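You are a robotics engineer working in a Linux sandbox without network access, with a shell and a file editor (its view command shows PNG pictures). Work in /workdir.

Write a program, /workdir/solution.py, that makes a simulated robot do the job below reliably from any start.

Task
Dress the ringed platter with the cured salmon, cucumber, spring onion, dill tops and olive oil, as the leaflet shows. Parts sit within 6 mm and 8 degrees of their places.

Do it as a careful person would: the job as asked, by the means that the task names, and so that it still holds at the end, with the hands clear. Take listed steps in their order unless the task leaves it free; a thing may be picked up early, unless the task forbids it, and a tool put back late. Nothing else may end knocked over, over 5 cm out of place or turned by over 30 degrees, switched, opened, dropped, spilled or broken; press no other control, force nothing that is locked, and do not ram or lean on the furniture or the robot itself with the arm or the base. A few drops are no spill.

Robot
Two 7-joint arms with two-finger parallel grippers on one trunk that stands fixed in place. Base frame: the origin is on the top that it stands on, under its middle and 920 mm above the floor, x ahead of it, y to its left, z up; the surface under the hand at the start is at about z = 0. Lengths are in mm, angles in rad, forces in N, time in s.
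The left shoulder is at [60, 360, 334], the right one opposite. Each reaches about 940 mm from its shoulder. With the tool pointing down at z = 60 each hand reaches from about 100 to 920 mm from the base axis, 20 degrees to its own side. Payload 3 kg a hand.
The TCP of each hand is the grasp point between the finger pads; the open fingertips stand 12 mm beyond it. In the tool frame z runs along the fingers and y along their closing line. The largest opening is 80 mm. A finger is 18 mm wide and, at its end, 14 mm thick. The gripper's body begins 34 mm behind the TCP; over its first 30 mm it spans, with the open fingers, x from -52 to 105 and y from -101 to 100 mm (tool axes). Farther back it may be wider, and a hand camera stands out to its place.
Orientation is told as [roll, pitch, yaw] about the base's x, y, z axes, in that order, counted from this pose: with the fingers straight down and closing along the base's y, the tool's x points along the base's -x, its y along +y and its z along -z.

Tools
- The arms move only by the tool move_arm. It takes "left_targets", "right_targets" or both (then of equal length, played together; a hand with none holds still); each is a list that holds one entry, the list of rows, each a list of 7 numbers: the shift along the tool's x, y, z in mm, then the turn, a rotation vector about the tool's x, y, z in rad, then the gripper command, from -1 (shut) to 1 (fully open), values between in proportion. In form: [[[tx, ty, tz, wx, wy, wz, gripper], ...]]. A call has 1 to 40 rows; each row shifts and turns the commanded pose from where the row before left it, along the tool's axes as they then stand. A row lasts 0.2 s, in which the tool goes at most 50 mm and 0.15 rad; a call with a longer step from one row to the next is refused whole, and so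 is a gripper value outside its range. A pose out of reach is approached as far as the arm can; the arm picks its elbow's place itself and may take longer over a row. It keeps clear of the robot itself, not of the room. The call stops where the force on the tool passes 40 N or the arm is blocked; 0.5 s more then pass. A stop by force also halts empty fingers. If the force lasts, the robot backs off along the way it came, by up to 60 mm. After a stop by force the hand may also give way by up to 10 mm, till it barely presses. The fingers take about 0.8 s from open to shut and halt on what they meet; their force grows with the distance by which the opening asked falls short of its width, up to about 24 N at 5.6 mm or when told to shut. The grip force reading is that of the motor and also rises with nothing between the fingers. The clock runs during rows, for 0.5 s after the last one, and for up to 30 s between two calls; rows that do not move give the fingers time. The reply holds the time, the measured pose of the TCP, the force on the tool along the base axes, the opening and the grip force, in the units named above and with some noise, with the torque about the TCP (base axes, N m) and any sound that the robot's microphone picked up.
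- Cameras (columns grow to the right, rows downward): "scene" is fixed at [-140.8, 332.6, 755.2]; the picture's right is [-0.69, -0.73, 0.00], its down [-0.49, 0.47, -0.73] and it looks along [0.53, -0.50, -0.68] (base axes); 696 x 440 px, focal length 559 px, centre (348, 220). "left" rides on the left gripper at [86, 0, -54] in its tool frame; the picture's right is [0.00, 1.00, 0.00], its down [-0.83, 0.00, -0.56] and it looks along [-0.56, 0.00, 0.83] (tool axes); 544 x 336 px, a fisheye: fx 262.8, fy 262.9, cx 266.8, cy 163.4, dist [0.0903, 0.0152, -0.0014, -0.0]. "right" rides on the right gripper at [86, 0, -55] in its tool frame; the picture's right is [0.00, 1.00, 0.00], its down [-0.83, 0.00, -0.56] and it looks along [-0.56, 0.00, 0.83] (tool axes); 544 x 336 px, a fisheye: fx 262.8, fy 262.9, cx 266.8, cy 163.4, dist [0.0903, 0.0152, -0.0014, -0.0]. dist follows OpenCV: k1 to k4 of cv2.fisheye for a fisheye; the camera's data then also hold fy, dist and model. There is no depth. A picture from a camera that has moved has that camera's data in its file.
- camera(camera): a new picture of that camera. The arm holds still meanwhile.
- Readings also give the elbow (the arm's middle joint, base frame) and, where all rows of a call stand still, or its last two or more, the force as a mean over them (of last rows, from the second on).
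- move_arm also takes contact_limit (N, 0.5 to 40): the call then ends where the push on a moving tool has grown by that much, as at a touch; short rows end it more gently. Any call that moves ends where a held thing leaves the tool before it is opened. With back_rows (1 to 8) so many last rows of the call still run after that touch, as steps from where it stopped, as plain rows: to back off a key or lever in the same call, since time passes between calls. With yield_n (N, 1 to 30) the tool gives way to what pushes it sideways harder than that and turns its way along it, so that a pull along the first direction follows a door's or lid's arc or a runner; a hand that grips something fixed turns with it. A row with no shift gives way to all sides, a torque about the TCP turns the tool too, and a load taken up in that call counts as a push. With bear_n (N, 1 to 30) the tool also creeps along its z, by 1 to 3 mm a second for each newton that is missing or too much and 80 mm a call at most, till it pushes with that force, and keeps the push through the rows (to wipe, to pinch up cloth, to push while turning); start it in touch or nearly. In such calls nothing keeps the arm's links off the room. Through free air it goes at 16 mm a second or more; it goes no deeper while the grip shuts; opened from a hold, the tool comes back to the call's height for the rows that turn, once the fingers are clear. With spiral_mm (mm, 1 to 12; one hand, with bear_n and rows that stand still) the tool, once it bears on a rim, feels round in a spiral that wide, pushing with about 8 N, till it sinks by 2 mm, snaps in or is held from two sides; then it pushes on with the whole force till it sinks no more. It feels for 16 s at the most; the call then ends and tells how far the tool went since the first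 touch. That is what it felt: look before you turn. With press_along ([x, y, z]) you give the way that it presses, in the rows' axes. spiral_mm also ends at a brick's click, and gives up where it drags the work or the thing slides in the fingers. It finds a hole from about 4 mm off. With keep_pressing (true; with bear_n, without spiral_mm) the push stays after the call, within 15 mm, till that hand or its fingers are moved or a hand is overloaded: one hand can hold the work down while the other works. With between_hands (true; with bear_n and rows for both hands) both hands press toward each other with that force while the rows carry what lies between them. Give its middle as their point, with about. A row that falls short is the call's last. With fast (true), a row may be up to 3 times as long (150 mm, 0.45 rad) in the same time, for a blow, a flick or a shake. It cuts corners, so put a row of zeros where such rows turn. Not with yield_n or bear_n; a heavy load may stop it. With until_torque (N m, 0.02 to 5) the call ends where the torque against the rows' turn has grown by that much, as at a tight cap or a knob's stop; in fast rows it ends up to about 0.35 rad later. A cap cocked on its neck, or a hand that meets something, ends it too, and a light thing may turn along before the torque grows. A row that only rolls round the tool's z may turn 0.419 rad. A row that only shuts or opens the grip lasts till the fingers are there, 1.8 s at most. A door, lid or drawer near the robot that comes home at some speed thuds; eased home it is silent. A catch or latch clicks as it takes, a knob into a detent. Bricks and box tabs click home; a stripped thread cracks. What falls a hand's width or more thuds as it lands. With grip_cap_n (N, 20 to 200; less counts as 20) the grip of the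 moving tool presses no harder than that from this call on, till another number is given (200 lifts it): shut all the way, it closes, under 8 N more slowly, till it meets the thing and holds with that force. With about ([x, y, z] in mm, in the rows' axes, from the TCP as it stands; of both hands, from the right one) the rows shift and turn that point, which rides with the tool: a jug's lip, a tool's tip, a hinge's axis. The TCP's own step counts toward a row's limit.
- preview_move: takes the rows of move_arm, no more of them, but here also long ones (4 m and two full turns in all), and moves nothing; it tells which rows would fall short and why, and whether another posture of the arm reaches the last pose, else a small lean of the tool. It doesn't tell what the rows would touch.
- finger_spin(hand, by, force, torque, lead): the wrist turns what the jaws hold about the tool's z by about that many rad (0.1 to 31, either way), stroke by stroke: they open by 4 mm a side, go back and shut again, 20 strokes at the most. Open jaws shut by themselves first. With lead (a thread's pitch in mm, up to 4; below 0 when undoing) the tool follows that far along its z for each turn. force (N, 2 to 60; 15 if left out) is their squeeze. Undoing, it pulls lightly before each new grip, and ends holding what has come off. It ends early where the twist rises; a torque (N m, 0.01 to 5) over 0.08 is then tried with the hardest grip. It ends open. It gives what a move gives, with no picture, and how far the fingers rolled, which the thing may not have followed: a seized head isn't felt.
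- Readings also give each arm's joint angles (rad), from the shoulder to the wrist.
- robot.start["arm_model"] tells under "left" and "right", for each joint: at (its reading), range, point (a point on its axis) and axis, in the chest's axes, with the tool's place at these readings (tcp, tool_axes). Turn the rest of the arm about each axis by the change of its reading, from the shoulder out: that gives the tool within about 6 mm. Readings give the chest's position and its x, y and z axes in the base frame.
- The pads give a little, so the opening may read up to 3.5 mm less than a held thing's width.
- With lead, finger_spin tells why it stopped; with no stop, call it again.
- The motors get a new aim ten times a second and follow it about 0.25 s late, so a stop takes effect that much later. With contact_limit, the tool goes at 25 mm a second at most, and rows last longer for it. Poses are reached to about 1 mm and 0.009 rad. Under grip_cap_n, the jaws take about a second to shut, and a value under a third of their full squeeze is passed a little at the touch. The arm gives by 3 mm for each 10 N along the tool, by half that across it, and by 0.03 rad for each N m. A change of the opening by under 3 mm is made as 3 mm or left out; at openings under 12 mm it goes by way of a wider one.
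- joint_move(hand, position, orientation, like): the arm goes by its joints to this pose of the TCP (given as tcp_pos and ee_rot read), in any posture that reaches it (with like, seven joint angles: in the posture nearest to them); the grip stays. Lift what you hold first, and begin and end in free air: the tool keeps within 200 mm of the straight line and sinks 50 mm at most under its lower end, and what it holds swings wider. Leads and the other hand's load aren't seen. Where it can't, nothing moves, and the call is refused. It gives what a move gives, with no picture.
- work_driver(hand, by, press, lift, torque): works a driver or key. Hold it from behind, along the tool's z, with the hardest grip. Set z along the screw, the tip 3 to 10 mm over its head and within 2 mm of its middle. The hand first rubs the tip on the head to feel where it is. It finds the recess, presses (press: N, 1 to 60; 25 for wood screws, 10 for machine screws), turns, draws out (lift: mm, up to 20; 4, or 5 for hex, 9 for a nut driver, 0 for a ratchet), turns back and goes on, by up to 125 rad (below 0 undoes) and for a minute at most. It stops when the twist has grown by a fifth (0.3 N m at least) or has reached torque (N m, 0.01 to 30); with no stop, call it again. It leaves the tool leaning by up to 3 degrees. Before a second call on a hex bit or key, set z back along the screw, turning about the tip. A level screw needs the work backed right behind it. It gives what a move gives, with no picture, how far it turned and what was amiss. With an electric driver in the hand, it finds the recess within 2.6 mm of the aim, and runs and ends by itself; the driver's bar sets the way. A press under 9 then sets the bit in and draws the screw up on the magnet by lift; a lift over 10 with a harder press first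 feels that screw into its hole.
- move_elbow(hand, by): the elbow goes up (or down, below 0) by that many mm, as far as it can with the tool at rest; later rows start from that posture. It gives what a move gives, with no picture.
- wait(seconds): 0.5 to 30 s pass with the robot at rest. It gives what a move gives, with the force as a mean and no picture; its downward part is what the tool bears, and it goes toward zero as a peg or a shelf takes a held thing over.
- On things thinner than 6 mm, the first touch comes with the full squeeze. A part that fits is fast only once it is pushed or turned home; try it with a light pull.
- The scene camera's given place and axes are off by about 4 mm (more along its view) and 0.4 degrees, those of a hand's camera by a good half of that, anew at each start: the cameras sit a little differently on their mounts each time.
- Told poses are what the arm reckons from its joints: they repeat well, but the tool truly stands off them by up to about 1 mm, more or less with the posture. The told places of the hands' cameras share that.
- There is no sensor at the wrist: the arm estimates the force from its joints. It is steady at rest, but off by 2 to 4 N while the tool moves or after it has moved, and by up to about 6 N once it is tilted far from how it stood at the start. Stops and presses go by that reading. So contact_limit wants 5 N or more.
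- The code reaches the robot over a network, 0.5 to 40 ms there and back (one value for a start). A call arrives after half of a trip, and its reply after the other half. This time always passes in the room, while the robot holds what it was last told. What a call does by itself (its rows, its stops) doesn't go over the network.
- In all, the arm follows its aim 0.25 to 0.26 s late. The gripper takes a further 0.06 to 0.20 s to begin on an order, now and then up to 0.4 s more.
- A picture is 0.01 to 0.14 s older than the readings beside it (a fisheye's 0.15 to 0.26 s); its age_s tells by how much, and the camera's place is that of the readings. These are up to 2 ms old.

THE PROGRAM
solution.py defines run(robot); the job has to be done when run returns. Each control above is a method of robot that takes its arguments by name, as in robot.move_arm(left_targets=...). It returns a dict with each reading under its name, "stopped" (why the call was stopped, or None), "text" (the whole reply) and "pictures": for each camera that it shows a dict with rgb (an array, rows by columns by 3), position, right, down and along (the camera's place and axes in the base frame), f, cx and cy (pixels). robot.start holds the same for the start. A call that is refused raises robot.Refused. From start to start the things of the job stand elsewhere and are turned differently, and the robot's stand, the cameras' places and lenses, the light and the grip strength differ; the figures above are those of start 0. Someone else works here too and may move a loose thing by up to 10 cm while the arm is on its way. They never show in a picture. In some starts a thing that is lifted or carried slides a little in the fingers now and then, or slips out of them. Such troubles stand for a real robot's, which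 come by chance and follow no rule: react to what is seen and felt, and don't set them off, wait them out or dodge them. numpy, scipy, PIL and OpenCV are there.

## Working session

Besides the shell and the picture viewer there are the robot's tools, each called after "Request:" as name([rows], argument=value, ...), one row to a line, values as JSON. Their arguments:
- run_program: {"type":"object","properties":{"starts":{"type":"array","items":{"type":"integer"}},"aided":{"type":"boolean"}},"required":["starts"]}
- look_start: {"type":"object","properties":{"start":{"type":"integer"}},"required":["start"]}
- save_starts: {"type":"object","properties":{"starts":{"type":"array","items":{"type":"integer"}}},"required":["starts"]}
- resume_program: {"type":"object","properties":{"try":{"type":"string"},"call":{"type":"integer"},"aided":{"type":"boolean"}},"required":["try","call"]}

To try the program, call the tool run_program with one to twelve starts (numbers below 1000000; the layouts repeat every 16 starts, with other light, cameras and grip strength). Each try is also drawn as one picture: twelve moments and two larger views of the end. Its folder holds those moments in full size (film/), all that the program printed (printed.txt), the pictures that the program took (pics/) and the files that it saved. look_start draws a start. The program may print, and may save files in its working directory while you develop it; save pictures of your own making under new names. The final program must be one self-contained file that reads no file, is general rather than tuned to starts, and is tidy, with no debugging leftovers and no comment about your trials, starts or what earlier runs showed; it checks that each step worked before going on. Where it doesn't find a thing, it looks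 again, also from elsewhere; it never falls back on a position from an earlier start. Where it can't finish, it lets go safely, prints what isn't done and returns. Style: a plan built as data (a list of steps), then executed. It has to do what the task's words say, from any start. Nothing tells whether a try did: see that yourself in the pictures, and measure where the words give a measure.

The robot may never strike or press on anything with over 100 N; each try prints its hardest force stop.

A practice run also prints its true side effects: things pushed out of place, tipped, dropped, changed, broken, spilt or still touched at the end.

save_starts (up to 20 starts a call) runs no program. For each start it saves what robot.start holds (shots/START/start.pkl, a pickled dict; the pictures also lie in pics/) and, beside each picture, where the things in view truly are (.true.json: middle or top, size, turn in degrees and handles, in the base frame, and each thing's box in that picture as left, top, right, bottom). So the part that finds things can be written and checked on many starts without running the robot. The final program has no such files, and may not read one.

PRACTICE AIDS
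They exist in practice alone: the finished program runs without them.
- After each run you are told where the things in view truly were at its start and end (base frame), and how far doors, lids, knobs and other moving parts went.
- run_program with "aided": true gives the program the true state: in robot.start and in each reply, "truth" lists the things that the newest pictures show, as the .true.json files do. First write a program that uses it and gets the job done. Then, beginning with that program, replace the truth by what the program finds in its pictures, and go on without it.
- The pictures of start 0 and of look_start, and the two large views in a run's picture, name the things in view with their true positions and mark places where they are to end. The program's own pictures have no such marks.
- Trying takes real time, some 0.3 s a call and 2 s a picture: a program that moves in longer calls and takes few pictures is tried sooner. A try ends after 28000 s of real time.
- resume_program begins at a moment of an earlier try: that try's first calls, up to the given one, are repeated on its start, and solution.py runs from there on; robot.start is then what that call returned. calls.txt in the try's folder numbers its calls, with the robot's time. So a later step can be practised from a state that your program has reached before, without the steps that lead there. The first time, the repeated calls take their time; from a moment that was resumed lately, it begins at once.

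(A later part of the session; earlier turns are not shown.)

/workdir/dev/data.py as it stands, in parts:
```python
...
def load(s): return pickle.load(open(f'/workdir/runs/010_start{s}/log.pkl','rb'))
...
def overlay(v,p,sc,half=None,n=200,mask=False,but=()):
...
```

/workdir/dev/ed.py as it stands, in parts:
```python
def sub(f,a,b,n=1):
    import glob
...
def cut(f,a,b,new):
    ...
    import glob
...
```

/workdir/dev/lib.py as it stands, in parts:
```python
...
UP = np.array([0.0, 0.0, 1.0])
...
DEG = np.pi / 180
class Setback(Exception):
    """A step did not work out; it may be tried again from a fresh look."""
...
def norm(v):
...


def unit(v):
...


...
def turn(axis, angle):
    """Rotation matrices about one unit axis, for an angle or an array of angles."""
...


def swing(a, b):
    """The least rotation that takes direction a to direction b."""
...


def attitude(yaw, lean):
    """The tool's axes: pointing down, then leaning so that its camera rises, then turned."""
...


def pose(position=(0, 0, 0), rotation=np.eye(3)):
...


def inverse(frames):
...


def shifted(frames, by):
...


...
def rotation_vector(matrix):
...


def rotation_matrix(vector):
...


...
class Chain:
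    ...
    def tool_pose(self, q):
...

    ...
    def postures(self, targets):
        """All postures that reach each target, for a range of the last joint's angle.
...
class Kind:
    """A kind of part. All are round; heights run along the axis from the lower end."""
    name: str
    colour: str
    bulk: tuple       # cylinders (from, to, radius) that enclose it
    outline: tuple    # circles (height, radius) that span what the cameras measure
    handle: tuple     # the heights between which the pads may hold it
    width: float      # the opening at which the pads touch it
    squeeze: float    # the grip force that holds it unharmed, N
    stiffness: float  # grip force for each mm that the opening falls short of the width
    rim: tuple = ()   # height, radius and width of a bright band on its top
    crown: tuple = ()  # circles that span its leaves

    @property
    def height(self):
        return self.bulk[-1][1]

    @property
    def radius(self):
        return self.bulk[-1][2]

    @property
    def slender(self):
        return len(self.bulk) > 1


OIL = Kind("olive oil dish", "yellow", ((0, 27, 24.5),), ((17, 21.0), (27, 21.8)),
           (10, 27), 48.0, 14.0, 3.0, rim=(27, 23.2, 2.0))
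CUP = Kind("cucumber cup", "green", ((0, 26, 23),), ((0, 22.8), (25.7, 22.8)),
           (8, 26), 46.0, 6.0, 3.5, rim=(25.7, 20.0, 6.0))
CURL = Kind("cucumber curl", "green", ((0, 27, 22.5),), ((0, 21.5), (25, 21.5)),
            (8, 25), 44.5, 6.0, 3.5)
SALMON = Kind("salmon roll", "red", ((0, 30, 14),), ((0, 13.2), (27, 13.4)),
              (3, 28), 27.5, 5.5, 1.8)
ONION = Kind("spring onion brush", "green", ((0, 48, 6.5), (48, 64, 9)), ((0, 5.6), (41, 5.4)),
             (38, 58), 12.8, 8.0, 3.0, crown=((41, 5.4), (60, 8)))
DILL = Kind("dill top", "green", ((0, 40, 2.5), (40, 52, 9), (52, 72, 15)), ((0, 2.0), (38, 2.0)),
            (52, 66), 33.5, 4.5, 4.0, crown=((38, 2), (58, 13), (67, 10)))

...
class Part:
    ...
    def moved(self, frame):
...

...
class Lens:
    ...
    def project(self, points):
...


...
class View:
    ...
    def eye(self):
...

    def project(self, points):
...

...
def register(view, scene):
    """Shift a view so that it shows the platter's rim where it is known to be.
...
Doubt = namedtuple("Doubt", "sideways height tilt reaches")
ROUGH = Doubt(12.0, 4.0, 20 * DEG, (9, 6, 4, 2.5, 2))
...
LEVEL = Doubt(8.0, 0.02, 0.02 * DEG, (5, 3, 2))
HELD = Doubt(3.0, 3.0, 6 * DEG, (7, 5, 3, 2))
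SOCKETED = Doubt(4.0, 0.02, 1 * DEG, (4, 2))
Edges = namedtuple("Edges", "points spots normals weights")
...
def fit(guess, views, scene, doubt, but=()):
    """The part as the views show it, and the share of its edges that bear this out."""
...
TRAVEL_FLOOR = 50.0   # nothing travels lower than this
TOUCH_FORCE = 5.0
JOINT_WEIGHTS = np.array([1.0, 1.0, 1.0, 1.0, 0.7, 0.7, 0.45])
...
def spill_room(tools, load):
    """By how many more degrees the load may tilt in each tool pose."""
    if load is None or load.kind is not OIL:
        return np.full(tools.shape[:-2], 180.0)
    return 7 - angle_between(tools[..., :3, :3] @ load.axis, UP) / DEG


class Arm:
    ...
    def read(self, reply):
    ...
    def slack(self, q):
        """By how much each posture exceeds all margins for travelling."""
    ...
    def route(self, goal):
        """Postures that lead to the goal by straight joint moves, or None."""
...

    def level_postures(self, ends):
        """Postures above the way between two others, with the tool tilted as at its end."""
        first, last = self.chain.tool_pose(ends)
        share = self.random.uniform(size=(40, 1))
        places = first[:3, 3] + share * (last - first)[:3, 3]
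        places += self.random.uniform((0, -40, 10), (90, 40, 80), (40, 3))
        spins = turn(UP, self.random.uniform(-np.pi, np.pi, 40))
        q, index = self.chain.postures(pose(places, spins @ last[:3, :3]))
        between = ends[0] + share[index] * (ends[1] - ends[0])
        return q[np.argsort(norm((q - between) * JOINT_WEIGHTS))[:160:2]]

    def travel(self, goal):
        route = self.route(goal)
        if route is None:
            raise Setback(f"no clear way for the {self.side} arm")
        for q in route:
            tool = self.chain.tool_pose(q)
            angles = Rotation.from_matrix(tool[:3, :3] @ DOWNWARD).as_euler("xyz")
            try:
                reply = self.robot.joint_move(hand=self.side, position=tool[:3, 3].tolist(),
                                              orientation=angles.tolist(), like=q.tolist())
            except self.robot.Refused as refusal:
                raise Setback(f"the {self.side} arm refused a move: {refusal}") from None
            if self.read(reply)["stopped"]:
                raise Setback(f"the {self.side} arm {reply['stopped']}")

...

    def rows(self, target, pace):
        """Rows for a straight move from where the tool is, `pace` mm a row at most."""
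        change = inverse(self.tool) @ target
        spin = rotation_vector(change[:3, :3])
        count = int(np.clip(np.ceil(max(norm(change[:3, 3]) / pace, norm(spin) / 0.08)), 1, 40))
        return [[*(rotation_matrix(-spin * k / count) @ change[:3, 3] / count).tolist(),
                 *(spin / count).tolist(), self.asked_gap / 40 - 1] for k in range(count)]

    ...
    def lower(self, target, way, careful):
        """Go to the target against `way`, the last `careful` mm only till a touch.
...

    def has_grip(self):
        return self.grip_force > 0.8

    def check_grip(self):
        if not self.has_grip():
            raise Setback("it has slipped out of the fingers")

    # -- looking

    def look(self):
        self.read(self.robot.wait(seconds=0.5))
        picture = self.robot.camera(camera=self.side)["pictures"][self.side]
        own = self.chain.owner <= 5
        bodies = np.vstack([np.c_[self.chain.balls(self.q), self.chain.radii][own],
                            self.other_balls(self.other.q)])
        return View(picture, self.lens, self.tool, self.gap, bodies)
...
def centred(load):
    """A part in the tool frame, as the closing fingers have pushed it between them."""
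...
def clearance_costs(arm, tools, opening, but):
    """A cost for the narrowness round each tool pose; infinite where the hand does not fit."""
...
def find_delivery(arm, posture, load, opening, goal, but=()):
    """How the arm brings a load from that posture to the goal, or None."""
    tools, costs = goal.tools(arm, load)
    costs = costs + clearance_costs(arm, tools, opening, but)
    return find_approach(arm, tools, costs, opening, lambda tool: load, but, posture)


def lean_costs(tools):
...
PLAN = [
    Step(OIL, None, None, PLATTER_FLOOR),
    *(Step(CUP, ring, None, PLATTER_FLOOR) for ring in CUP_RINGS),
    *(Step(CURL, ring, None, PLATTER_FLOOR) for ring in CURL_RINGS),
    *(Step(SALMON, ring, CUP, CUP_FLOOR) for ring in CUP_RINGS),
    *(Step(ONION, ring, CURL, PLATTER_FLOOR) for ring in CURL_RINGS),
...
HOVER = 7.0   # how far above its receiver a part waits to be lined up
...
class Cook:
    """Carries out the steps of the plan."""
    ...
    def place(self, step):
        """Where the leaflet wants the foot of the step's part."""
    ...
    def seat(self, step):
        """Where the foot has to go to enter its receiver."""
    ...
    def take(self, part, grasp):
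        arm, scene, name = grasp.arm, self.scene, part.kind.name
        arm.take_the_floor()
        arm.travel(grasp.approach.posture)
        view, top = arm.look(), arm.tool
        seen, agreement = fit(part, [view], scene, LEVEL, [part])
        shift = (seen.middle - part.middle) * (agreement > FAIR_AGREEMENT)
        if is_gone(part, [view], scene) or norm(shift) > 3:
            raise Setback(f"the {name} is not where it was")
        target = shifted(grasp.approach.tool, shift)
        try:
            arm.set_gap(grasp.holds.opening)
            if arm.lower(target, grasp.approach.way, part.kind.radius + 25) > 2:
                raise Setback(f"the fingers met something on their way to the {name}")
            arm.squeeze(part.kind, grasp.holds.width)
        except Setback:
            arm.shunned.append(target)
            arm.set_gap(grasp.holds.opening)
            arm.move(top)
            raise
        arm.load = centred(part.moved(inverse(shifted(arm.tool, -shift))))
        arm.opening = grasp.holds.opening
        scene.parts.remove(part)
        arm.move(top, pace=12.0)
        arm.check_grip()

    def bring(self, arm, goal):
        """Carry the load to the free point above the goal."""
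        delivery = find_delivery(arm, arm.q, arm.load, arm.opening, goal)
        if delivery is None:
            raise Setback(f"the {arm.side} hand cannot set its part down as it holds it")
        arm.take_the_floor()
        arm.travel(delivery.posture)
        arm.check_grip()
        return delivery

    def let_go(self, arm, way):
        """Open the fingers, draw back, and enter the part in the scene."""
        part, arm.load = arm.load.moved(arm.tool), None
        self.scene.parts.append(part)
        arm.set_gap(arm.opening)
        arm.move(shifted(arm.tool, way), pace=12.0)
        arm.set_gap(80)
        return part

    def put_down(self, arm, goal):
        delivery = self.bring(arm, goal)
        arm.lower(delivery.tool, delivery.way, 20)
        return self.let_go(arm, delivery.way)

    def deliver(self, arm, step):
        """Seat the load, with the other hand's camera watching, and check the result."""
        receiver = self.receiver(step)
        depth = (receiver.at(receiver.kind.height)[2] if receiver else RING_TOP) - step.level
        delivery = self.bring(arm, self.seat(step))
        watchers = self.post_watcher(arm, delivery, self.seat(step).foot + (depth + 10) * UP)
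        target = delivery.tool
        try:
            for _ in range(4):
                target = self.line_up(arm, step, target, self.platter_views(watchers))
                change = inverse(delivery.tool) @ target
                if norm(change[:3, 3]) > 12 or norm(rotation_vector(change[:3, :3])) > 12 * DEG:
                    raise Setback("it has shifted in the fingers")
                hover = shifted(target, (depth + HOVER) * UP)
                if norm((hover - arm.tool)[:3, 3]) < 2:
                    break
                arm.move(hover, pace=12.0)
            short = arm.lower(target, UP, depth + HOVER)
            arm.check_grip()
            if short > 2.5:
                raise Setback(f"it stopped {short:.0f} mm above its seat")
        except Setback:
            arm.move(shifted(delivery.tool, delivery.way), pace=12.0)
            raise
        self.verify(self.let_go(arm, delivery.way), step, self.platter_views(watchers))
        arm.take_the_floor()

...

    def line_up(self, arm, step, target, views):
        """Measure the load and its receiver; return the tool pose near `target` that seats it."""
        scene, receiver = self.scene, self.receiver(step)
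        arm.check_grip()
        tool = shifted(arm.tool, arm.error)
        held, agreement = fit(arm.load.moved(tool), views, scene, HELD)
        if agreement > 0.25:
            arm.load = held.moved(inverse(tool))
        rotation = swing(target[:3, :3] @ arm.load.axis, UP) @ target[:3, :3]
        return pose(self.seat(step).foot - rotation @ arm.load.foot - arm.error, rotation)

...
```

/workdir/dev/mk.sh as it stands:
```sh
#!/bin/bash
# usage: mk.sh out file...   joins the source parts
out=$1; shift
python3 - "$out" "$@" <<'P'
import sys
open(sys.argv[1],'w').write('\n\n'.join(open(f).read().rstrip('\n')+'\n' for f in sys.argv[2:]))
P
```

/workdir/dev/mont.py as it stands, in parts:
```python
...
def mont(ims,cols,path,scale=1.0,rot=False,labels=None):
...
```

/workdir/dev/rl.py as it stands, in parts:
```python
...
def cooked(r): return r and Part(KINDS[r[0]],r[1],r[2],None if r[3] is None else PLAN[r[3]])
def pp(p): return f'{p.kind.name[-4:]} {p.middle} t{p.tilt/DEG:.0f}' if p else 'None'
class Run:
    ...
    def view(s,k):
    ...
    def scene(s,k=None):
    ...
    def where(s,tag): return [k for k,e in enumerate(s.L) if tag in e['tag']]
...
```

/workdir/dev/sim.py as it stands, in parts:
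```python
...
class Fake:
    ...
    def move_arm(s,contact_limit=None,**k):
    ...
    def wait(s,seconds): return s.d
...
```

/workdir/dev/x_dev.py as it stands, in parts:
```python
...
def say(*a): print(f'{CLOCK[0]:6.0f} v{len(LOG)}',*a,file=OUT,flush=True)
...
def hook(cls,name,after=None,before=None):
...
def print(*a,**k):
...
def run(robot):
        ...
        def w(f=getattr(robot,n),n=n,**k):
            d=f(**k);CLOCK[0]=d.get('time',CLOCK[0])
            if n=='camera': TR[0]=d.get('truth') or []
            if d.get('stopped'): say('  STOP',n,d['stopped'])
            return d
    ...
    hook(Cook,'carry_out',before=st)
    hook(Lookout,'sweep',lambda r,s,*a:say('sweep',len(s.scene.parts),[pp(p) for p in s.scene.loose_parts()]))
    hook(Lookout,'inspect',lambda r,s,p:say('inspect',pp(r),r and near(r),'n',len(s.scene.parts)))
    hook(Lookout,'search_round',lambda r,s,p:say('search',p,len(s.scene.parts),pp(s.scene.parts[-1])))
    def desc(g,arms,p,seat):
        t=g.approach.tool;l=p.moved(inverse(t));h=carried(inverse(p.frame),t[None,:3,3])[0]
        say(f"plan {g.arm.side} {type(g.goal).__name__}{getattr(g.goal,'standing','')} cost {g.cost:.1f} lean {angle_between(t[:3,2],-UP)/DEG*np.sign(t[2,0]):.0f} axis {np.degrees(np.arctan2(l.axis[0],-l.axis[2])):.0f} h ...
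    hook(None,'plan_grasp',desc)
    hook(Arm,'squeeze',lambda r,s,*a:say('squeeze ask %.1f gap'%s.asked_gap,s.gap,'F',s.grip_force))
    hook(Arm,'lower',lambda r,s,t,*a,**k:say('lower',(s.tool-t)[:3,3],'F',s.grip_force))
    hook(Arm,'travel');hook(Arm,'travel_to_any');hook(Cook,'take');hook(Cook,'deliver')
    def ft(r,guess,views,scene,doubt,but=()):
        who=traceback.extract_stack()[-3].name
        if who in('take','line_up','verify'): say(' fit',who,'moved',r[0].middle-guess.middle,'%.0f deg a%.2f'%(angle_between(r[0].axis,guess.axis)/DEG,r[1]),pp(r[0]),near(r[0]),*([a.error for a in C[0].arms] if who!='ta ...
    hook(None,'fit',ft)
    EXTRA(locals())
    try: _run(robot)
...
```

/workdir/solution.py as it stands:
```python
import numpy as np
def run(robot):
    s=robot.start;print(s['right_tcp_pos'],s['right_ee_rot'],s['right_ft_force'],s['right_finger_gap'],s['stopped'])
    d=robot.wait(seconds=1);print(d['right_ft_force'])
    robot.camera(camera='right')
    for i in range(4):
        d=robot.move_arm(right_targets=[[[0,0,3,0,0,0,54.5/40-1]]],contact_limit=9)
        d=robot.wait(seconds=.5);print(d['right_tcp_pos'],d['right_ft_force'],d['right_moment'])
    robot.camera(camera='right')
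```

Request:
resume_program(try="012_start3", call=318)

```text
start 3: the program ran to its end; ended at 443 s after 11 calls; force stops 0; side effects: none; picture: runs/017_start3/film.png
truly, at the start (base frame, mm): ringed platter middle [346.0, -125.0, 7.0], turned -90.0 degrees; cucumber cup middle [424.0, 61.0, 13.0], turned 153.0 degrees; salmon roll middle [481.0, -317.0, 15.0], turned -171.0 degrees; dill top middle [588.0, 167.0, 6.0], turned -166.0 degrees; cucumber ribbon curl middle [432.0, 153.0, 14.0], turned -95.0 degrees; spring onion brush middle [495.0, 138.0, 37.0], turned -90.0 degrees; cucumber cup middle [212.0, 95.0, 21.0], turned -65.0 degrees; salmon roll middle [235.0, -407.0, 23.0], turned 20.0 degrees; dill top middle [359.0, 98.0, 6.0], turned -152.0 degrees; cucumber ribbon curl middle [313.0, 158.0, 19.0], turned -178.0 degrees; spring onion brush middle [495.0, 74.0, 37.0], turned -90.0 degrees; cucumber cup middle [212.0, 31.0, 21.0], turned -40.0 degrees; salmon roll middle [316.0, -367.0, 23.0], turned -130.0 degrees; dill top middle [356.0, 30.0, 6.0], turned -147.0 degrees; cucumber ribbon curl middle [175.0, -90.0, 14.0], turned -85.0 degrees; spring onion brush middle [495.0, 10.0, 37.0], turned -90.0 degrees
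truly, at the end (base frame, mm): ringed platter middle [346.0, -125.0, 7.0], turned -90.0 degrees; dill top middle [588.0, 167.0, 6.0], turned -166.0 degrees; cucumber ribbon curl middle [432.0, 153.0, 14.0], turned -95.0 degrees; spring onion brush middle [495.0, 138.0, 37.0], turned -90.0 degrees; dill top middle [359.0, 98.0, 6.0], turned -152.0 degrees; cucumber ribbon curl middle [313.0, 158.0, 19.0], turned -178.0 degrees; spring onion brush middle [495.0, 74.0, 37.0], turned -90.0 degrees; cucumber cup middle [312.0, -66.0, 22.0], turned -94.0 degrees; dill top middle [356.0, 30.0, 6.0], turned -147.0 degrees; cucumber ribbon curl middle [381.0, -66.0, 23.0], turned -139.0 degrees; vegetable board middle [242.0, 95.0, 4.0], turned -90.0 degrees; salad plate middle [303.0, 301.0, 13.0], turned -90.0 degrees; garnish block middle [495.0, 90.0, 12.0], turned -90.0 degrees; bottle cap middle [394.0, 653.0, 201.0], turned -65.0 degrees; lemon middle [300.0, 470.0, 29.0], turned -50.0 degrees; red lid middle [362.0, 715.0, 99.0], turned -100.0 degrees
[316.8, 160.7, 41.5] [0.168, -0.181, 2.611] [0.1, -1.2, -1.7] 54.9 stopped in row 10 (right hand): the force on the tool changed by as much as was asked; the commanded pose now lies on the row's line, as far along as the tool got
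[0.2, -0.1, -0.2]
[316.7, 160.8, 38.5] [0.9, 0.6, 0.1] [0.01, 0.07, 0.06]
[315.5, 160.3, 36.1] [0.4, -0.2, -1.1] [0.06, 0.09, 0.09]
[315.4, 160.4, 32.5] [0.2, -0.2, -0.4] [0.13, 0.01, 0.02]
[314.3, 160.8, 30.0] [1.2, 0.3, 0.4] [0.06, 0.14, -0.02]
```

```bash
cd /workdir/dev; ./mk.sh lib.py src/*.py; cat t12.py sim.py fake.py; cat ed.py
```

```text
from t11 import *
def setup(s,c,clear=()):
    sc=cached(s);r=Rb();r.start=pickle.load(open(f'../shots/{s%16}/start.pkl','rb'));sc.columns=[]
    R,L=Arm(r,'right',sc),Arm(r,'left',sc);R.other=L;L.other=R
    p=min(sc.parts,key=lambda p:norm(p.middle[:2]-c));sc.parts=[q for q in sc.parts if q.kind not in clear]
    return sc,R,L,p
def grid(p,holds,spins):
    level = unit(np.cross(UP, p.axis + [1e-6, 0, 0]))
    frame = pose(p.foot, np.c_[np.cross(level, p.axis), level, p.axis])
    return (frame @ pose(rotation=turn(UP, spins * DEG)) @ holds.frames[:, None]).reshape(-1,4,4)
if __name__=='__main__':
    sc,R,L,p=setup(30,(538,41),(OIL,CUP,CURL,SALMON,ONION));print(sc.leaflet[:2],sc.rack[:2])
    h=stem_holds(DILL);T=grid(p,h,np.r_[-30:31:5,150:211:5]);T=T[T[:,2,2]<-.5]
    T=T[carried(T,finger_points(h.opening))[...,2].min(-1)>1.2];f,b=R.hand_gaps(T,h.opening,[p])
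    for k in np.argsort(-np.minimum((f-1.2)*4,b-4))[:4]: print(f[k],b[k],T[k,:3,3],T[k,:3,2].round(2)*10,T[k,:3,0])
    sc,R,L,p=setup(16,(185,-335),(OIL,CUP,CURL))
    for h in (end_holds(SALMON),handle_holds(SALMON)):
      T=grid(p,h,np.arange(0,360,5));T=T[T[:,2,2]<-.3];T=T[carried(T,finger_points(h.opening))[...,2].min(-1)>1.2]
      for A in (R,L):
        f,b=A.hand_gaps(T,h.opening,[p]);c=A.column_gap(T);ok=(f>1.2)&(b>4)&(c>25);print(A.side,len(T),(f>1.2).sum(),c.max(),ok.sum())
        if ok.any():
            q,i=A.chain.postures(T[ok]);print(len(q))
            if len(q):
                g=np.concatenate([A.body_gap(x,A.other.parked) for x in batches(q,200)])
                for k in np.argsort(-g)[:40:10]: print(g[k],c[ok][i[k]],T[ok][i[k],:3,2]*10,T[ok][i[k],:3,0],q[k])
"kinematic stand-in that runs the whole plan on a mapped scene, without pictures"
import sys,time,pickle,os,glob,lib
from lib import *
np.set_printoptions(precision=1,suppress=True,linewidth=200)
class Fake:
    class Refused(Exception): pass
    def __init__(s,n):
        s.start=pickle.load(open(f'/workdir/shots/{n%16}/start.pkl','rb'));s.d=dict(s.start,stopped=None);s.way=0;s.n=0
        s.C={k:Chain(s.start['arm_model'][k],np.array([0,0,334.])) for k in ('left','right')}
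    def put(s,h,q):
        t=s.C[h].tool_pose(q);s.d.update({h+'_tcp_pos':t[:3,3],h+'_ee_rot':Rotation.from_matrix(t[:3,:3]@DOWNWARD).as_euler('xyz'),h+'_joint angles':q});return s.d
    def joint_move(s,hand,position,orientation,like):
        s.n+=1;s.way+=np.abs(np.array(like)-s.d[hand+'_joint angles']).max();return s.put(hand,np.array(like))
    def move_arm(s,contact_limit=None,**k):
        (key,(rows,)),=k.items();h=key.split('_')[0];c=s.C[h];q=np.array(s.d[h+'_joint angles']);t=c.tool_pose(q)
        for r in rows:
            t=t@pose(r[:3],rotation_matrix(r[3:6]))
            def err(q): d=inverse(t)@c.tool_pose(q);return np.r_[d[:3,3]/1000,rotation_vector(d[:3,:3])]
            for _ in range(2): e=err(q);J=np.array([err(q+1e-5*x)-e for x in np.eye(7)]).T/1e-5;q=q-np.linalg.pinv(J,1e-3)@e
            if c.leeway(q)<0: s.note('joint limit')
        s.d[h+'_finger_gap']=40*(r[6]+1);return s.put(h,q)
    def wait(s,seconds): return s.d
def scene_for(n):
    if os.path.exists(f'/tmp/scene{n}.pkl'):
        d=vars(pickle.load(open(f'/tmp/scene{n}.pkl','rb')));K={k.name:k for k in (OIL,CUP,CURL,SALMON,ONION,DILL)}
        d['parts']=[Part(K[p.kind.name],p.foot,p.axis) for p in d['parts']];d['unknown']=0;return d
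def one(n):
    out=[f'== {n}'];rb=Fake(n);rb.note=out.append;lib.print=lambda s:out.append(s) if s not in out[-3:] and 'to be seen' not in s and 'Not done' not in s else 0
    def survey(s): vars(s.scene).update(scene_for(n))
    def inspect(s,p): s.views_of(p.middle,175,32*DEG,[()]*3);p.inspected=True;return p
    class V:
        def __init__(s,a): s.eye=(a.tool@a.mount)[:3,3]
    Lookout.survey,Lookout.inspect,Lookout.sweep=survey,inspect,lambda s:0
    Arm.look=lambda s:V(s);Arm.has_grip=lambda s:True;Arm.squeeze=lambda s,k,w:s.set_gap(w)
    lib.fit=lambda g,*a,**k:(g,1);lib.is_gone=lambda *a:False;lib.register=lambda *a:np.zeros(3)
    def verify(s,p,step,*a): p.step=step
    Cook.verify=verify
    if not hasattr(Cook,'pw'): Cook.pw,Cook.co=Cook.post_watcher,Cook.carry_out
    W=[];T=[]
    def pw(s,arm,d,point,*a):
        r=s.pw(arm,d,point,*a);e=V(arm.other).eye-point;W.append(f"{norm(e):.0f}/{angle_between(e,UP)/DEG:.0f}/{angle_between(e*[1,1,0],(V(arm).eye-point)*[1,1,0])/DEG:.0f}");return r
    def co(s,step): t=time.time();k=rb.n;s.co(step);T.append(f'{time.time()-t:.0f}s{rb.n-k}')
    Cook.post_watcher,Cook.carry_out=pw,co
    if not hasattr(lib,'pg'): lib.pg=lib.plan_grasp
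    def pg(arms,p,seat):
        g=lib.pg(arms,p,seat)
        if g.goal is not seat: out.append(f'  stopover {p.kind.name} {p.middle} {p.axis} {g.arm.side} {g.cost:.1f}')
        return g
    lib.plan_grasp=pg;lib.ATTEMPTS=2
    for f in EXTRAS: f(locals())
    run(rb);out+=[' '.join(W),' '.join(T)+f' way {rb.way:.0f}'];return '\n'.join(out[:12]+out[12:][-2:])
EXTRAS=[]
if __name__=='__main__':
    from multiprocessing import Pool
    for r in Pool(2).imap(one,[int(a) for a in sys.argv[1:]] or [16,18,19,22,23,24,25,27,28,30]): print(r,flush=True)
"kinematic stand-in for the robot, to debug motion planning offline"
import pickle,numpy as np,sys
sys.path.insert(0,'/workdir')
import solution as S, os
from scipy.spatial.transform import Rotation
class Fake:
    class Refused(Exception): pass
    def __init__(s,n):
        os.chdir('/workdir');import tr
        s.start=pickle.load(open(f'/workdir/shots/{n}/start.pkl','rb'));s.start['truth']=tr.truth(n);s.d=dict(s.start);os.chdir('/tmp');s.n=0
        s.C={k:S.Chain(s.start['arm_model'][k],np.array([0,0,334.])) for k in ('left','right')}
        s.M={k:S.inverse(s.T(k))@S.camera_pose(s.start['pictures'][k]) for k in s.C}
    def T(s,k): return s.C[k].tool_pose(np.array(s.d[k+'_joint angles']))
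    def joint_move(s,hand,position,orientation,like):
        s.n+=1;print(hand,np.round(position),np.round(like,1))
        s.d.update({hand+'_tcp_pos':position,hand+'_ee_rot':orientation,hand+'_joint angles':like});return s.d
    def wait(s,seconds): return s.d
    def camera(s,camera):
        T=s.T(camera)@s.M[camera];p=dict(s.start['pictures'][camera],position=T[:3,3],right=T[:3,0],down=T[:3,1],along=T[:3,2]);return {'pictures':{camera:p}}
if __name__=='__main__': S.run(Fake(int(sys.argv[1])))
def sub(f,a,b,n=1):
    import glob
    f=glob.glob(f'/workdir/dev/src/{f}*')[0] if f[0].isdigit() else f
    s=open(f).read(); assert a in s,(f,a); assert n==0 or s.count(a)==1,(f,a,s.count(a)); open(f,'w').write(s.replace(a,b))
def cut(f,a,b,new):
    "replace from a up to (not including) b"
    import glob
    f=glob.glob(f'/workdir/dev/src/{f}*')[0] if f[0].isdigit() else f
    s=open(f).read(); i=s.index(a); j=s.index(b,i+1) if b else len(s); open(f,'w').write(s[:i]+new+s[j:])
```

```bash
cd /workdir/dev; cat >> rl.py <<'EOF'
    def cook(s,k):
        "a Cook on a kinematic stand-in, in the state of view k"
        import sim
        n=int(s.dir.split('start')[-1]);rb=sim.Fake(n);rb.note=print;e=s.L[k]
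        c=Cook(rb);cols=c.scene.columns;vars(c.scene).update(vars(s.scene(k)));c.scene.columns=cols
        for a in c.arms:
            d=e['arms'][a.side];rb.d[a.side+'_finger_gap']=d['gap'];a.read(rb.put(a.side,d['q']));a.load=cooked(d['load']);a.opening=d['opening'];a.asked_gap=min(d['gap'],80)
        return c
EOF
cat > t17.py <<'EOF'
from rl import *
r=Run('012_start5');c=r.cook(25);A=c.arms[0];p=[p for p in c.scene.parts if p.kind is OIL][0]
A.load=Part(OIL,np.array([2.3,0,22]),attitude(0,-6*DEG).T@UP);A.opening=58;c.scene.parts.remove(p)
d=find_delivery(A,A.q,A.load,58,c.seat(PLAN[0]));print(A.q,d.posture)
q=np.linspace(A.q,d.posture,9);print(A.slack(q),A.chain.tool_pose(q)[:,:3,3])
EOF
OMP_NUM_THREADS=1 python3 t17.py
```

```text
[ 0.4  0.2 -0.5  2.7 -2.6 -0.4  0.8] [ 0.3  0.1  0.3  2.8 -0.4  0.1  0.7]
[[  9.8 156.3   1.2   6.7]
 [ 10.3 192.7   0.2   2.5]
 [ 10.8 230.3   1.9  -0.6]
 [ 11.4 249.6   4.7  -2.4]
 [ 11.9 245.    7.2  -2.8]
 [ 12.4 242.3   8.3  -2. ]
 [ 13.  241.6   7.8   0. ]
 [ 13.5 243.1   5.5   3.1]
 [ 14.1 247.1   1.7   7. ]] [[ 304.6 -309.9   85.6]
 [ 324.6 -260.8   84.5]
 [ 342.7 -219.7   86.2]
 [ 357.7 -186.7   88.9]
 [ 368.2 -161.6   91.4]
 [ 373.2 -143.5   92.6]
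 [ 372.1 -131.4   92.1]
 [ 364.3 -124.    89.8]
 [ 349.8 -120.1   86.1]]
```

```bash
cd /workdir/dev; sed -n '/^def crop/,$p' data.py | head -40; cat mont.py; cat > t18.py <<'EOF'
from rl import *
r=Run('012_start3');ims=[]
for k in (23,24,25,26,27,28,29,30,31,104,105,106,107,120,121):
    e=r.L[k];v=r.view(k);sc=r.scene(k);err=register(v,sc)
    a=e['arms']['right'];p=cooked(a['load'])
    p=p.moved(a['tool']) if p else min([q for q in sc.parts if q.kind in(OIL,SALMON)],key=lambda q:norm(v.project(q.middle)-(267,163)))
    print(k,e['tag'][-2:],e['side'],pp(p),err);ims.append((v,p))
EOF
python3 t18.py
```

```text
def crop(v,c,half=32,n=200,gamma=.7):
    "upright virtual picture centred on c"
    d=lib.unit(c-v.eye);r=lib.unit(np.cross(d,lib.UP));u=np.cross(d,r)
    a,b=np.meshgrid(np.linspace(-half,half,n),np.linspace(-half,half,n))
    uv=v.project(c+a[...,None]*r+b[...,None]*u).astype(np.float32)
    im=cv2.remap(v.rgb,uv[...,0],uv[...,1],cv2.INTER_CUBIC)
    im=(255*np.clip(im/v.lens.white*.8,0,1)**gamma).astype(np.uint8)
    def to(p):
        q=p-v.eye;q=q*(np.linalg.norm(c-v.eye)/(q@d))[...,None]
        return np.stack([q@r,q@u],-1)/(2*half)*(n-1)+(n-1)/2
    return im,to
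def scene_of(s):
    L,T,m=ready(s);sc=lib.Scene(platter=lib.pose(m),columns=[np.array([60,360.]),np.array([60,-360.])])
    sv=[e['v'] for e in L if e['tag']=='survey'];V=[e['v'] for e in L if isinstance(e['tag'],str)]
    for d in lib.find_discs(sv):
        if lib.norm(d-m)>150:
            c,r=lib.fit_rim(sv,d);sc.plates.append((c[:2],r,lib.PLATE_TOP))
    sc.leaflet=lib.find_leaflet(sv,m)
    W=[e['v'] for e in L if e['tag'] in('survey','sweep')]
    sc.rack=lib.find_rack(W,sc);lib.map_surfaces(W,sc)
    return L,T,sc,V
def compare(parts,T,only=None):
    out=[];T=[t for t in T if 'platter' not in t['name']];used=set()
    for p in parts:
        d=[np.linalg.norm(p.middle-t['centre']) for t in T];k=int(np.argmin(d));t=T[k]
        if d[k]>25 and p.kind is lib.OIL: continue
        if d[k]>25: out.append(f"  EXTRA {p.kind.name} {p.middle.round()} t{np.degrees(p.tilt):.0f} a{getattr(p,'agreement',0):.2f}");continue
        used.add(k);bad=p.kind.name[-4:]!=t['name'][-4:]
        if bad or d[k]>(6 if p.kind is lib.DILL else 2) or abs(np.degrees(p.tilt)-t['tilt'])>4 or getattr(p,'agreement',1)<.6:
            out.append(f"  {'WRONG ' if bad else ''}{p.kind.name} {t['centre']} err {(p.middle-t['centre']).round(1)} tilt {np.degrees(p.tilt):.0f}/{t['tilt']} a{getattr(p,'agreement',0):.2f} {np.round(100*getattr(p,'cover',0))}")
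    out+=[f"  MISSED {t['name']} {t['centre']} t{t['tilt']}" for k,t in enumerate(T) if k not in used and (only is None or only(t))]
    return out
KIND={'cucumber cup':lib.CUP,'cucumber ribbon curl':lib.CURL,'salmon roll':lib.SALMON,'spring onion brush':lib.ONION,'dill top':lib.DILL,'olive oil dish':lib.OIL}
def overlay(v,p,sc,half=None,n=200,mask=False,but=()):
    half=half or (42 if p.kind.slender else 34)
    if mask:
        keep=v.rgb;v.rgb=(v.mask(p.kind.colour)[...,None]*v.lens.white).astype(np.uint8)
    im,to=crop(v,p.middle,half,n)
    if mask: v.rgb=keep;return im
    e=lib.seen_edges(p,v,sc,3,[p,*but])
import sys,cv2,numpy as np
def mont(ims,cols,path,scale=1.0,rot=False,labels=None):
    ims=[cv2.resize(np.ascontiguousarray(i[::-1,::-1] if rot else i),None,fx=scale,fy=scale,interpolation=cv2.INTER_CUBIC if scale>=1 else cv2.INTER_AREA) for i in ims]
    h=max(i.shape[0] for i in ims); w=max(i.shape[1] for i in ims)
    rows=(len(ims)+cols-1)//cols; W=np.zeros((h*rows,w*cols,3),np.uint8)
    for k,i in enumerate(ims):
        if labels: cv2.putText(i,str(labels[k]),(3,14),0,0.45,(255,255,0),1,cv2.LINE_AA)
        W[h*(k//cols):h*(k//cols)+i.shape[0],w*(k%cols):w*(k%cols)+i.shape[1]]=i
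    cv2.imwrite(path,W[...,::-1])
23 ['inspect', 'views_of'] right dish [ 357.9 -315.4   21.5] t0 [ 1.8  0.  -0.5]
24 ['inspect', 'views_of'] right roll [ 317.  -366.6   23. ] t0 [ 1.3  0.1 -0.2]
25 ['fetch', 'take'] right dish [ 356.8 -316.1   21.5] t0 [ 1.4  0.  -0. ]
26 ['deliver', 'platter_views'] right dish [ 345.5 -124.6   78. ] t0 [ 0.2 -0.   0.1]
27 ['deliver', 'platter_views'] left dish [ 345.5 -124.6   78. ] t0 [0.8 0.7 1.6]
28 ['deliver', 'platter_views'] right dish [ 346.1 -124.3   32. ] t0 [ 0.7 -0.5 -0.1]
29 ['deliver', 'platter_views'] left dish [ 346.1 -124.3   32. ] t0 [0.8 0.7 1.6]
30 ['deliver', 'platter_views'] right dish [ 344.6 -123.7   23. ] t0 [ 0.5 -0.3  0.3]
31 ['deliver', 'platter_views'] left roll [ 481.2 -317.1   15. ] t0 [0.7 0.6 1.5]
104 ['deliver', 'platter_views'] right roll [ 414.1 -124.7   87.6] t0 [ 0.7 -0.2  0.1]
105 ['deliver', 'platter_views'] left roll [ 414.1 -124.7   87.6] t0 [-0.  -0.   1.3]
106 ['deliver', 'platter_views'] right roll [ 412.4 -124.3   57.5] t0 [ 1.1 -0.2 -0.1]
107 ['deliver', 'platter_views'] left roll [ 412.4 -124.3   57.5] t0 [ 0.  -0.1  1.2]
120 ['inspect', 'views_of'] right roll [ 234.7 -406.7   23. ] t0 [ 0.9  0.  -0.3]
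121 ['inspect', 'views_of'] right roll [ 234.7 -406.7   23. ] t0 None
```

```bash
cd /workdir/dev; cat > t18.py <<'EOF'
from rl import *
r=Run('012_start3');ims=[]
K=[k for k in r.where('platter_views') if r.L[k]['arms']['right']['load'] and r.L[k]['step'] in(0,7,8,9)];print(K)
for k in [26,27,28,29,104,105,106,107]+K[-4:]:
    e=r.L[k];v=r.view(k);sc=r.scene(k);err=register(v,sc)
    if e['side']=='right': E=err
    a=e['arms']['right'];p=cooked(a['load']).moved(shifted(a['tool'],E))
    ims.append(overlay(v,p,sc,n=260))
mont(ims,4,'../v/a.png')
EOF
python3 t18.py
```

```text
[26, 27, 28, 29, 104, 105, 106, 107, 108, 109, 114, 115, 116, 117, 124, 125, 126, 127]
```

View /workdir/v/a.png

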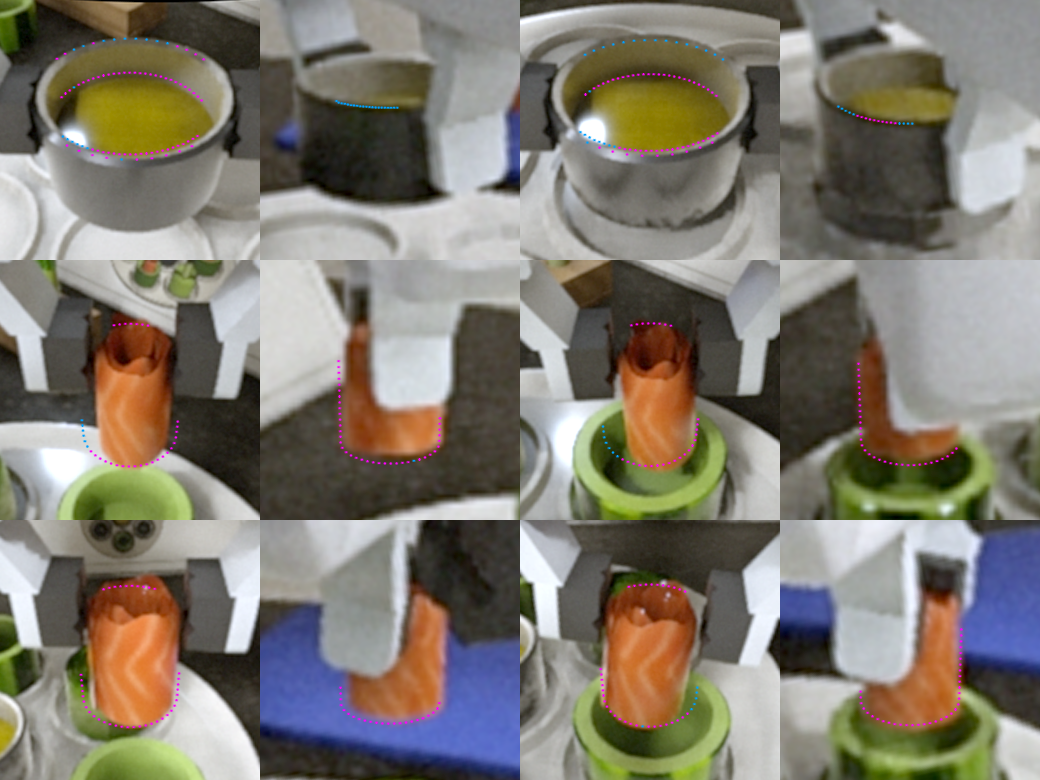

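```bash
cd /workdir/dev; cat > /tmp/e.py <<'EOF'
from ed import *
sub('30','''    squeeze: float    # the grip force that holds it unharmed, N
    stiffness: float  # grip force for each mm that the opening falls short of the width
''','''    bite: float       # by how much they close further, to hold it unharmed
''')
sub('30','48.0, 14.0, 3.0,','48.0, 3.0,');sub('30','46.0, 6.0, 3.5,','46.0, 3.0,');sub('30','44.5, 6.0, 3.5)','44.5, 3.2)')
sub('30','27.5, 5.5, 1.8)','27.5, 2.0)');sub('30','12.8, 8.0, 3.0,','12.8, 2.3,');sub('30','33.5, 4.5, 4.0,','33.5, 2.0,')
sub('52','HELD = Doubt(3.0, 3.0, 6 * DEG, (7, 5, 3, 2))','HELD = Doubt(3.0, 3.0, 6 * DEG, (7, 5, 3, 2))\nSLID = Doubt(2.0, 2.0, 0.02 * DEG, (7, 5, 3, 2))')
sub('60','TOUCH_FORCE = 5.0','TOUCH_FORCE = 6.0')
sub('60','return 7 - angle_between','return 9 - angle_between')
cut('60','    def level_postures','    def travel(self','''    def level_postures(self, ends):
        """Postures above the way between two others, with the tool tilted as at its end."""
        between = ends[0] + self.random.uniform(size=(40, 1)) * (ends[1] - ends[0])
        tools, upward = self.chain.tool_pose(between), self.chain.tool_pose(ends[1])[2, :3]
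        level = [swing(rotation @ upward, UP) @ rotation for rotation in tools[:, :3, :3]]
        spins = turn(UP, self.random.uniform(-1.45, 1.45, 40) ** 3)
        places = tools[:, :3, 3] + self.random.uniform((0, -40, 10), (90, 40, 80), (40, 3))
        q, index = self.chain.postures(pose(places, spins @ level))
        return q[np.argsort(norm((q - between[index]) * JOINT_WEIGHTS))[:160:2]]

''')
cut('60','    def rows(self','    # -- looking','''    def rows(self, target):
        """Rows for a straight move from where the tool is."""
        change = inverse(self.tool) @ target
        spin = rotation_vector(change[:3, :3])
        count = int(np.clip(np.ceil(max(norm(change[:3, 3]) / 5, norm(spin) / 0.05)), 1, 40))
        return [[*(rotation_matrix(-spin * k / count) @ change[:3, 3] / count).tolist(),
                 *(spin / count).tolist(), self.asked_gap / 40 - 1] for k in range(count)]

    def play(self, rows, **options):
        return self.read(self.robot.move_arm(**{f"{self.side}_targets": [rows]}, **options))

    def move(self, target):
        """Go straight to the target, unless a touch stops the tool twice at the same place.

        Returns by how much the tool stays short of it.
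        """
        short = np.inf
        for _ in range(5):
            stopped = self.play(self.rows(target), contact_limit=TOUCH_FORCE)["stopped"]
            before, short = short, norm((target - self.tool)[:3, 3])
            if short < (1.5 if stopped else 0.4) or short > before - 1.5:
                break
        return short

    def set_gap(self, gap):
        self.asked_gap = float(np.clip(gap, 0, 80))
        self.play([[0, 0, 0, 0, 0, 0, self.asked_gap / 40 - 1]])

    def squeeze(self, kind, holds):
        """Close on a part, each time a little further, till the fingers hold it."""
        for further in (0, 1, 2, 3):
            self.set_gap(max(holds.width - kind.bite - further, 2))
            if self.grip_force > 2:
                return
            self.set_gap(holds.opening)
        raise Setback(f"the fingers missed the {kind.name}")

    def has_grip(self):
        if self.grip_force < 1:
            self.read(self.robot.wait(seconds=0.5))
        return self.grip_force > 0.7

    def check_grip(self):
        if not self.has_grip():
            raise Setback("it has slipped out of the fingers")

''')
sub('70','''    tools, costs = goal.tools(arm, load)
    costs = costs + clearance_costs(arm, tools, opening, but)
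''','''    tools, costs = goal.tools(arm, load)
    drops = np.repeat([0.5, 2.5, 4.5, 7], len(tools))
    tools = shifted(np.tile(tools, (4, 1, 1)), drops[:, None] * UP)
    costs = np.tile(costs, 4) + drops + clearance_costs(arm, tools, opening, but)
''')
cut('85','        target = shifted(grasp.approach.tool, shift)','    def bring','''        target = shifted(grasp.approach.tool, shift)
        try:
            arm.set_gap(grasp.holds.opening)
            arm.move(shifted(target, unit(grasp.approach.way) * (part.kind.radius + 15)))
            if arm.move(target) > 2:
                raise Setback(f"the fingers met something on their way to the {name}")
            arm.squeeze(part.kind, grasp.holds)
        except Setback:
            arm.shunned.append(target)
            arm.move(top)
            raise
        arm.load = centred(part.moved(inverse(shifted(arm.tool, -shift))))
        arm.opening = grasp.holds.opening
        scene.parts.remove(part)
        arm.move(top)
        arm.check_grip()

''')
sub('85','arm.move(shifted(arm.tool, way), pace=12.0)','arm.move(shifted(arm.tool, way))')
sub('85','arm.lower(delivery.tool, delivery.way, 20)','arm.move(delivery.tool)')
sub('85','arm.move(hover, pace=12.0)','arm.move(hover)')
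sub('85','short = arm.lower(target, UP, depth + HOVER)','arm.move(hover)\n            short = arm.move(target)')
sub('85','arm.move(shifted(delivery.tool, delivery.way), pace=12.0)','arm.move(shifted(delivery.tool, delivery.way))')
cut('85','    def line_up','    def verify','''    def measure_load(self, arm, views):
        """Bring up to date how the part sits in the fingers; it may have slid or swung there."""
        tool, slender = shifted(arm.tool, arm.error), arm.load.kind.slender
        guess = arm.load.moved(tool)
        held, agreement = fit(guess, views, self.scene, HELD if slender else SLID)
        if agreement < 0.3 or not slender and norm(held.middle - guess.middle) < 2.5:
            held = guess
        if agreement < 0.6:
            swings = pose(rotation=turn(np.eye(3)[1], np.arange(-60, 61, 15) * DEG))
            swung, better = max((fit(arm.load.moved(frame), views, self.scene, ROUGH)
                                 for frame in tool @ swings), key=lambda found: found[1])
            if better > max(agreement + 0.2, 0.6):
                held = swung
        arm.load = held.moved(inverse(tool))

    def line_up(self, arm, step, target, views):
        """Measure the load and its receiver; return the tool pose near `target` that seats it."""
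        arm.check_grip()
        self.measure_load(arm, views)
        rotation = swing(target[:3, :3] @ arm.load.axis, UP) @ target[:3, :3]
        return pose(self.seat(step).foot + 0.7 * UP - rotation @ arm.load.foot - arm.error, rotation)

''')
sub('x_dev.py',"""    hook(Arm,'lower',lambda r,s,t,*a,**k:say('lower',(s.tool-t)[:3,3],'F',s.grip_force))""","""    hook(Arm,'move',lambda r,s,t,*a,**k:r>.8 and say('move short',(s.tool-t)[:3,3],'F',s.grip_force))""")
sub('x_dev.py',"""if who in('take','line_up','verify')""","""if who in('take','line_up','verify','measure_load')""")
sub('x_dev.py',"""say('  STOP',n,d['stopped'])""","""say('  STOP',n,d['stopped'][11:75])""")
sub('x_dev.py',"""    hook(Arm,'squeeze',lambda r,s,*a:say('squeeze ask %.1f gap'%s.asked_gap,s.gap,'F',s.grip_force))""","""    hook(Arm,'set_gap',lambda r,s,*a:traceback.extract_stack()[-3].name=='squeeze' and (s.grip_force>.5 or s.asked_gap<33) and say('squeeze ask %.1f gap'%s.asked_gap,s.gap,'F',s.grip_force))""")
sub('sim.py','lambda s,k,w:s.set_gap(w)','lambda s,k,h:s.set_gap(h.width)')
EOF
PYTHONPATH=. python3 /tmp/e.py; ./mk.sh lib.py src/*.py; ./mk.sh ../solution.py src/*.py x_dev.py; export OMP_NUM_THREADS=1; cat >> t17.py <<'EOF'
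print(A.route(d.posture))
EOF
python3 t17.py | tail -2; timeout 500 python3 sim.py 19 22
```

```text
 [ 349.8 -120.1   86.6]]
[array([ 0.3,  0.1,  0.3,  2.8, -0.4,  0.1,  0.7])]
== 19
269/60/140 298/60/70 269/60/140 298/60/80 298/60/120 298/60/80 327/60/80 298/60/110 327/60/100 610/41/66 269/60/130 240/60/150 298/60/80 269/60/110 269/60/110 240/60/130
3s10 2s9 3s10 5s16 3s9 4s15 4s16 4s9 23s11 33s9 3s12 3s10 3s15 9s12 21s11 4s19 way 196
== 22
  stopover dill top [ 524.8 -268.     9.9] [0.1 1.  0.2] right 11.7
326/60/90 355/60/100 327/60/80 298/60/70 326/60/80 298/60/80 298/60/100 240/60/68 298/60/70 298/60/50 298/60/100 355/60/80 298/60/100 240/60/130 269/60/120 240/60/130
6s11 2s12 4s11 9s12 3s9 3s9 3s9 8s11 14s10 4s9 3s9 5s10 3s10 13s16 23s12 2s10 way 191
```

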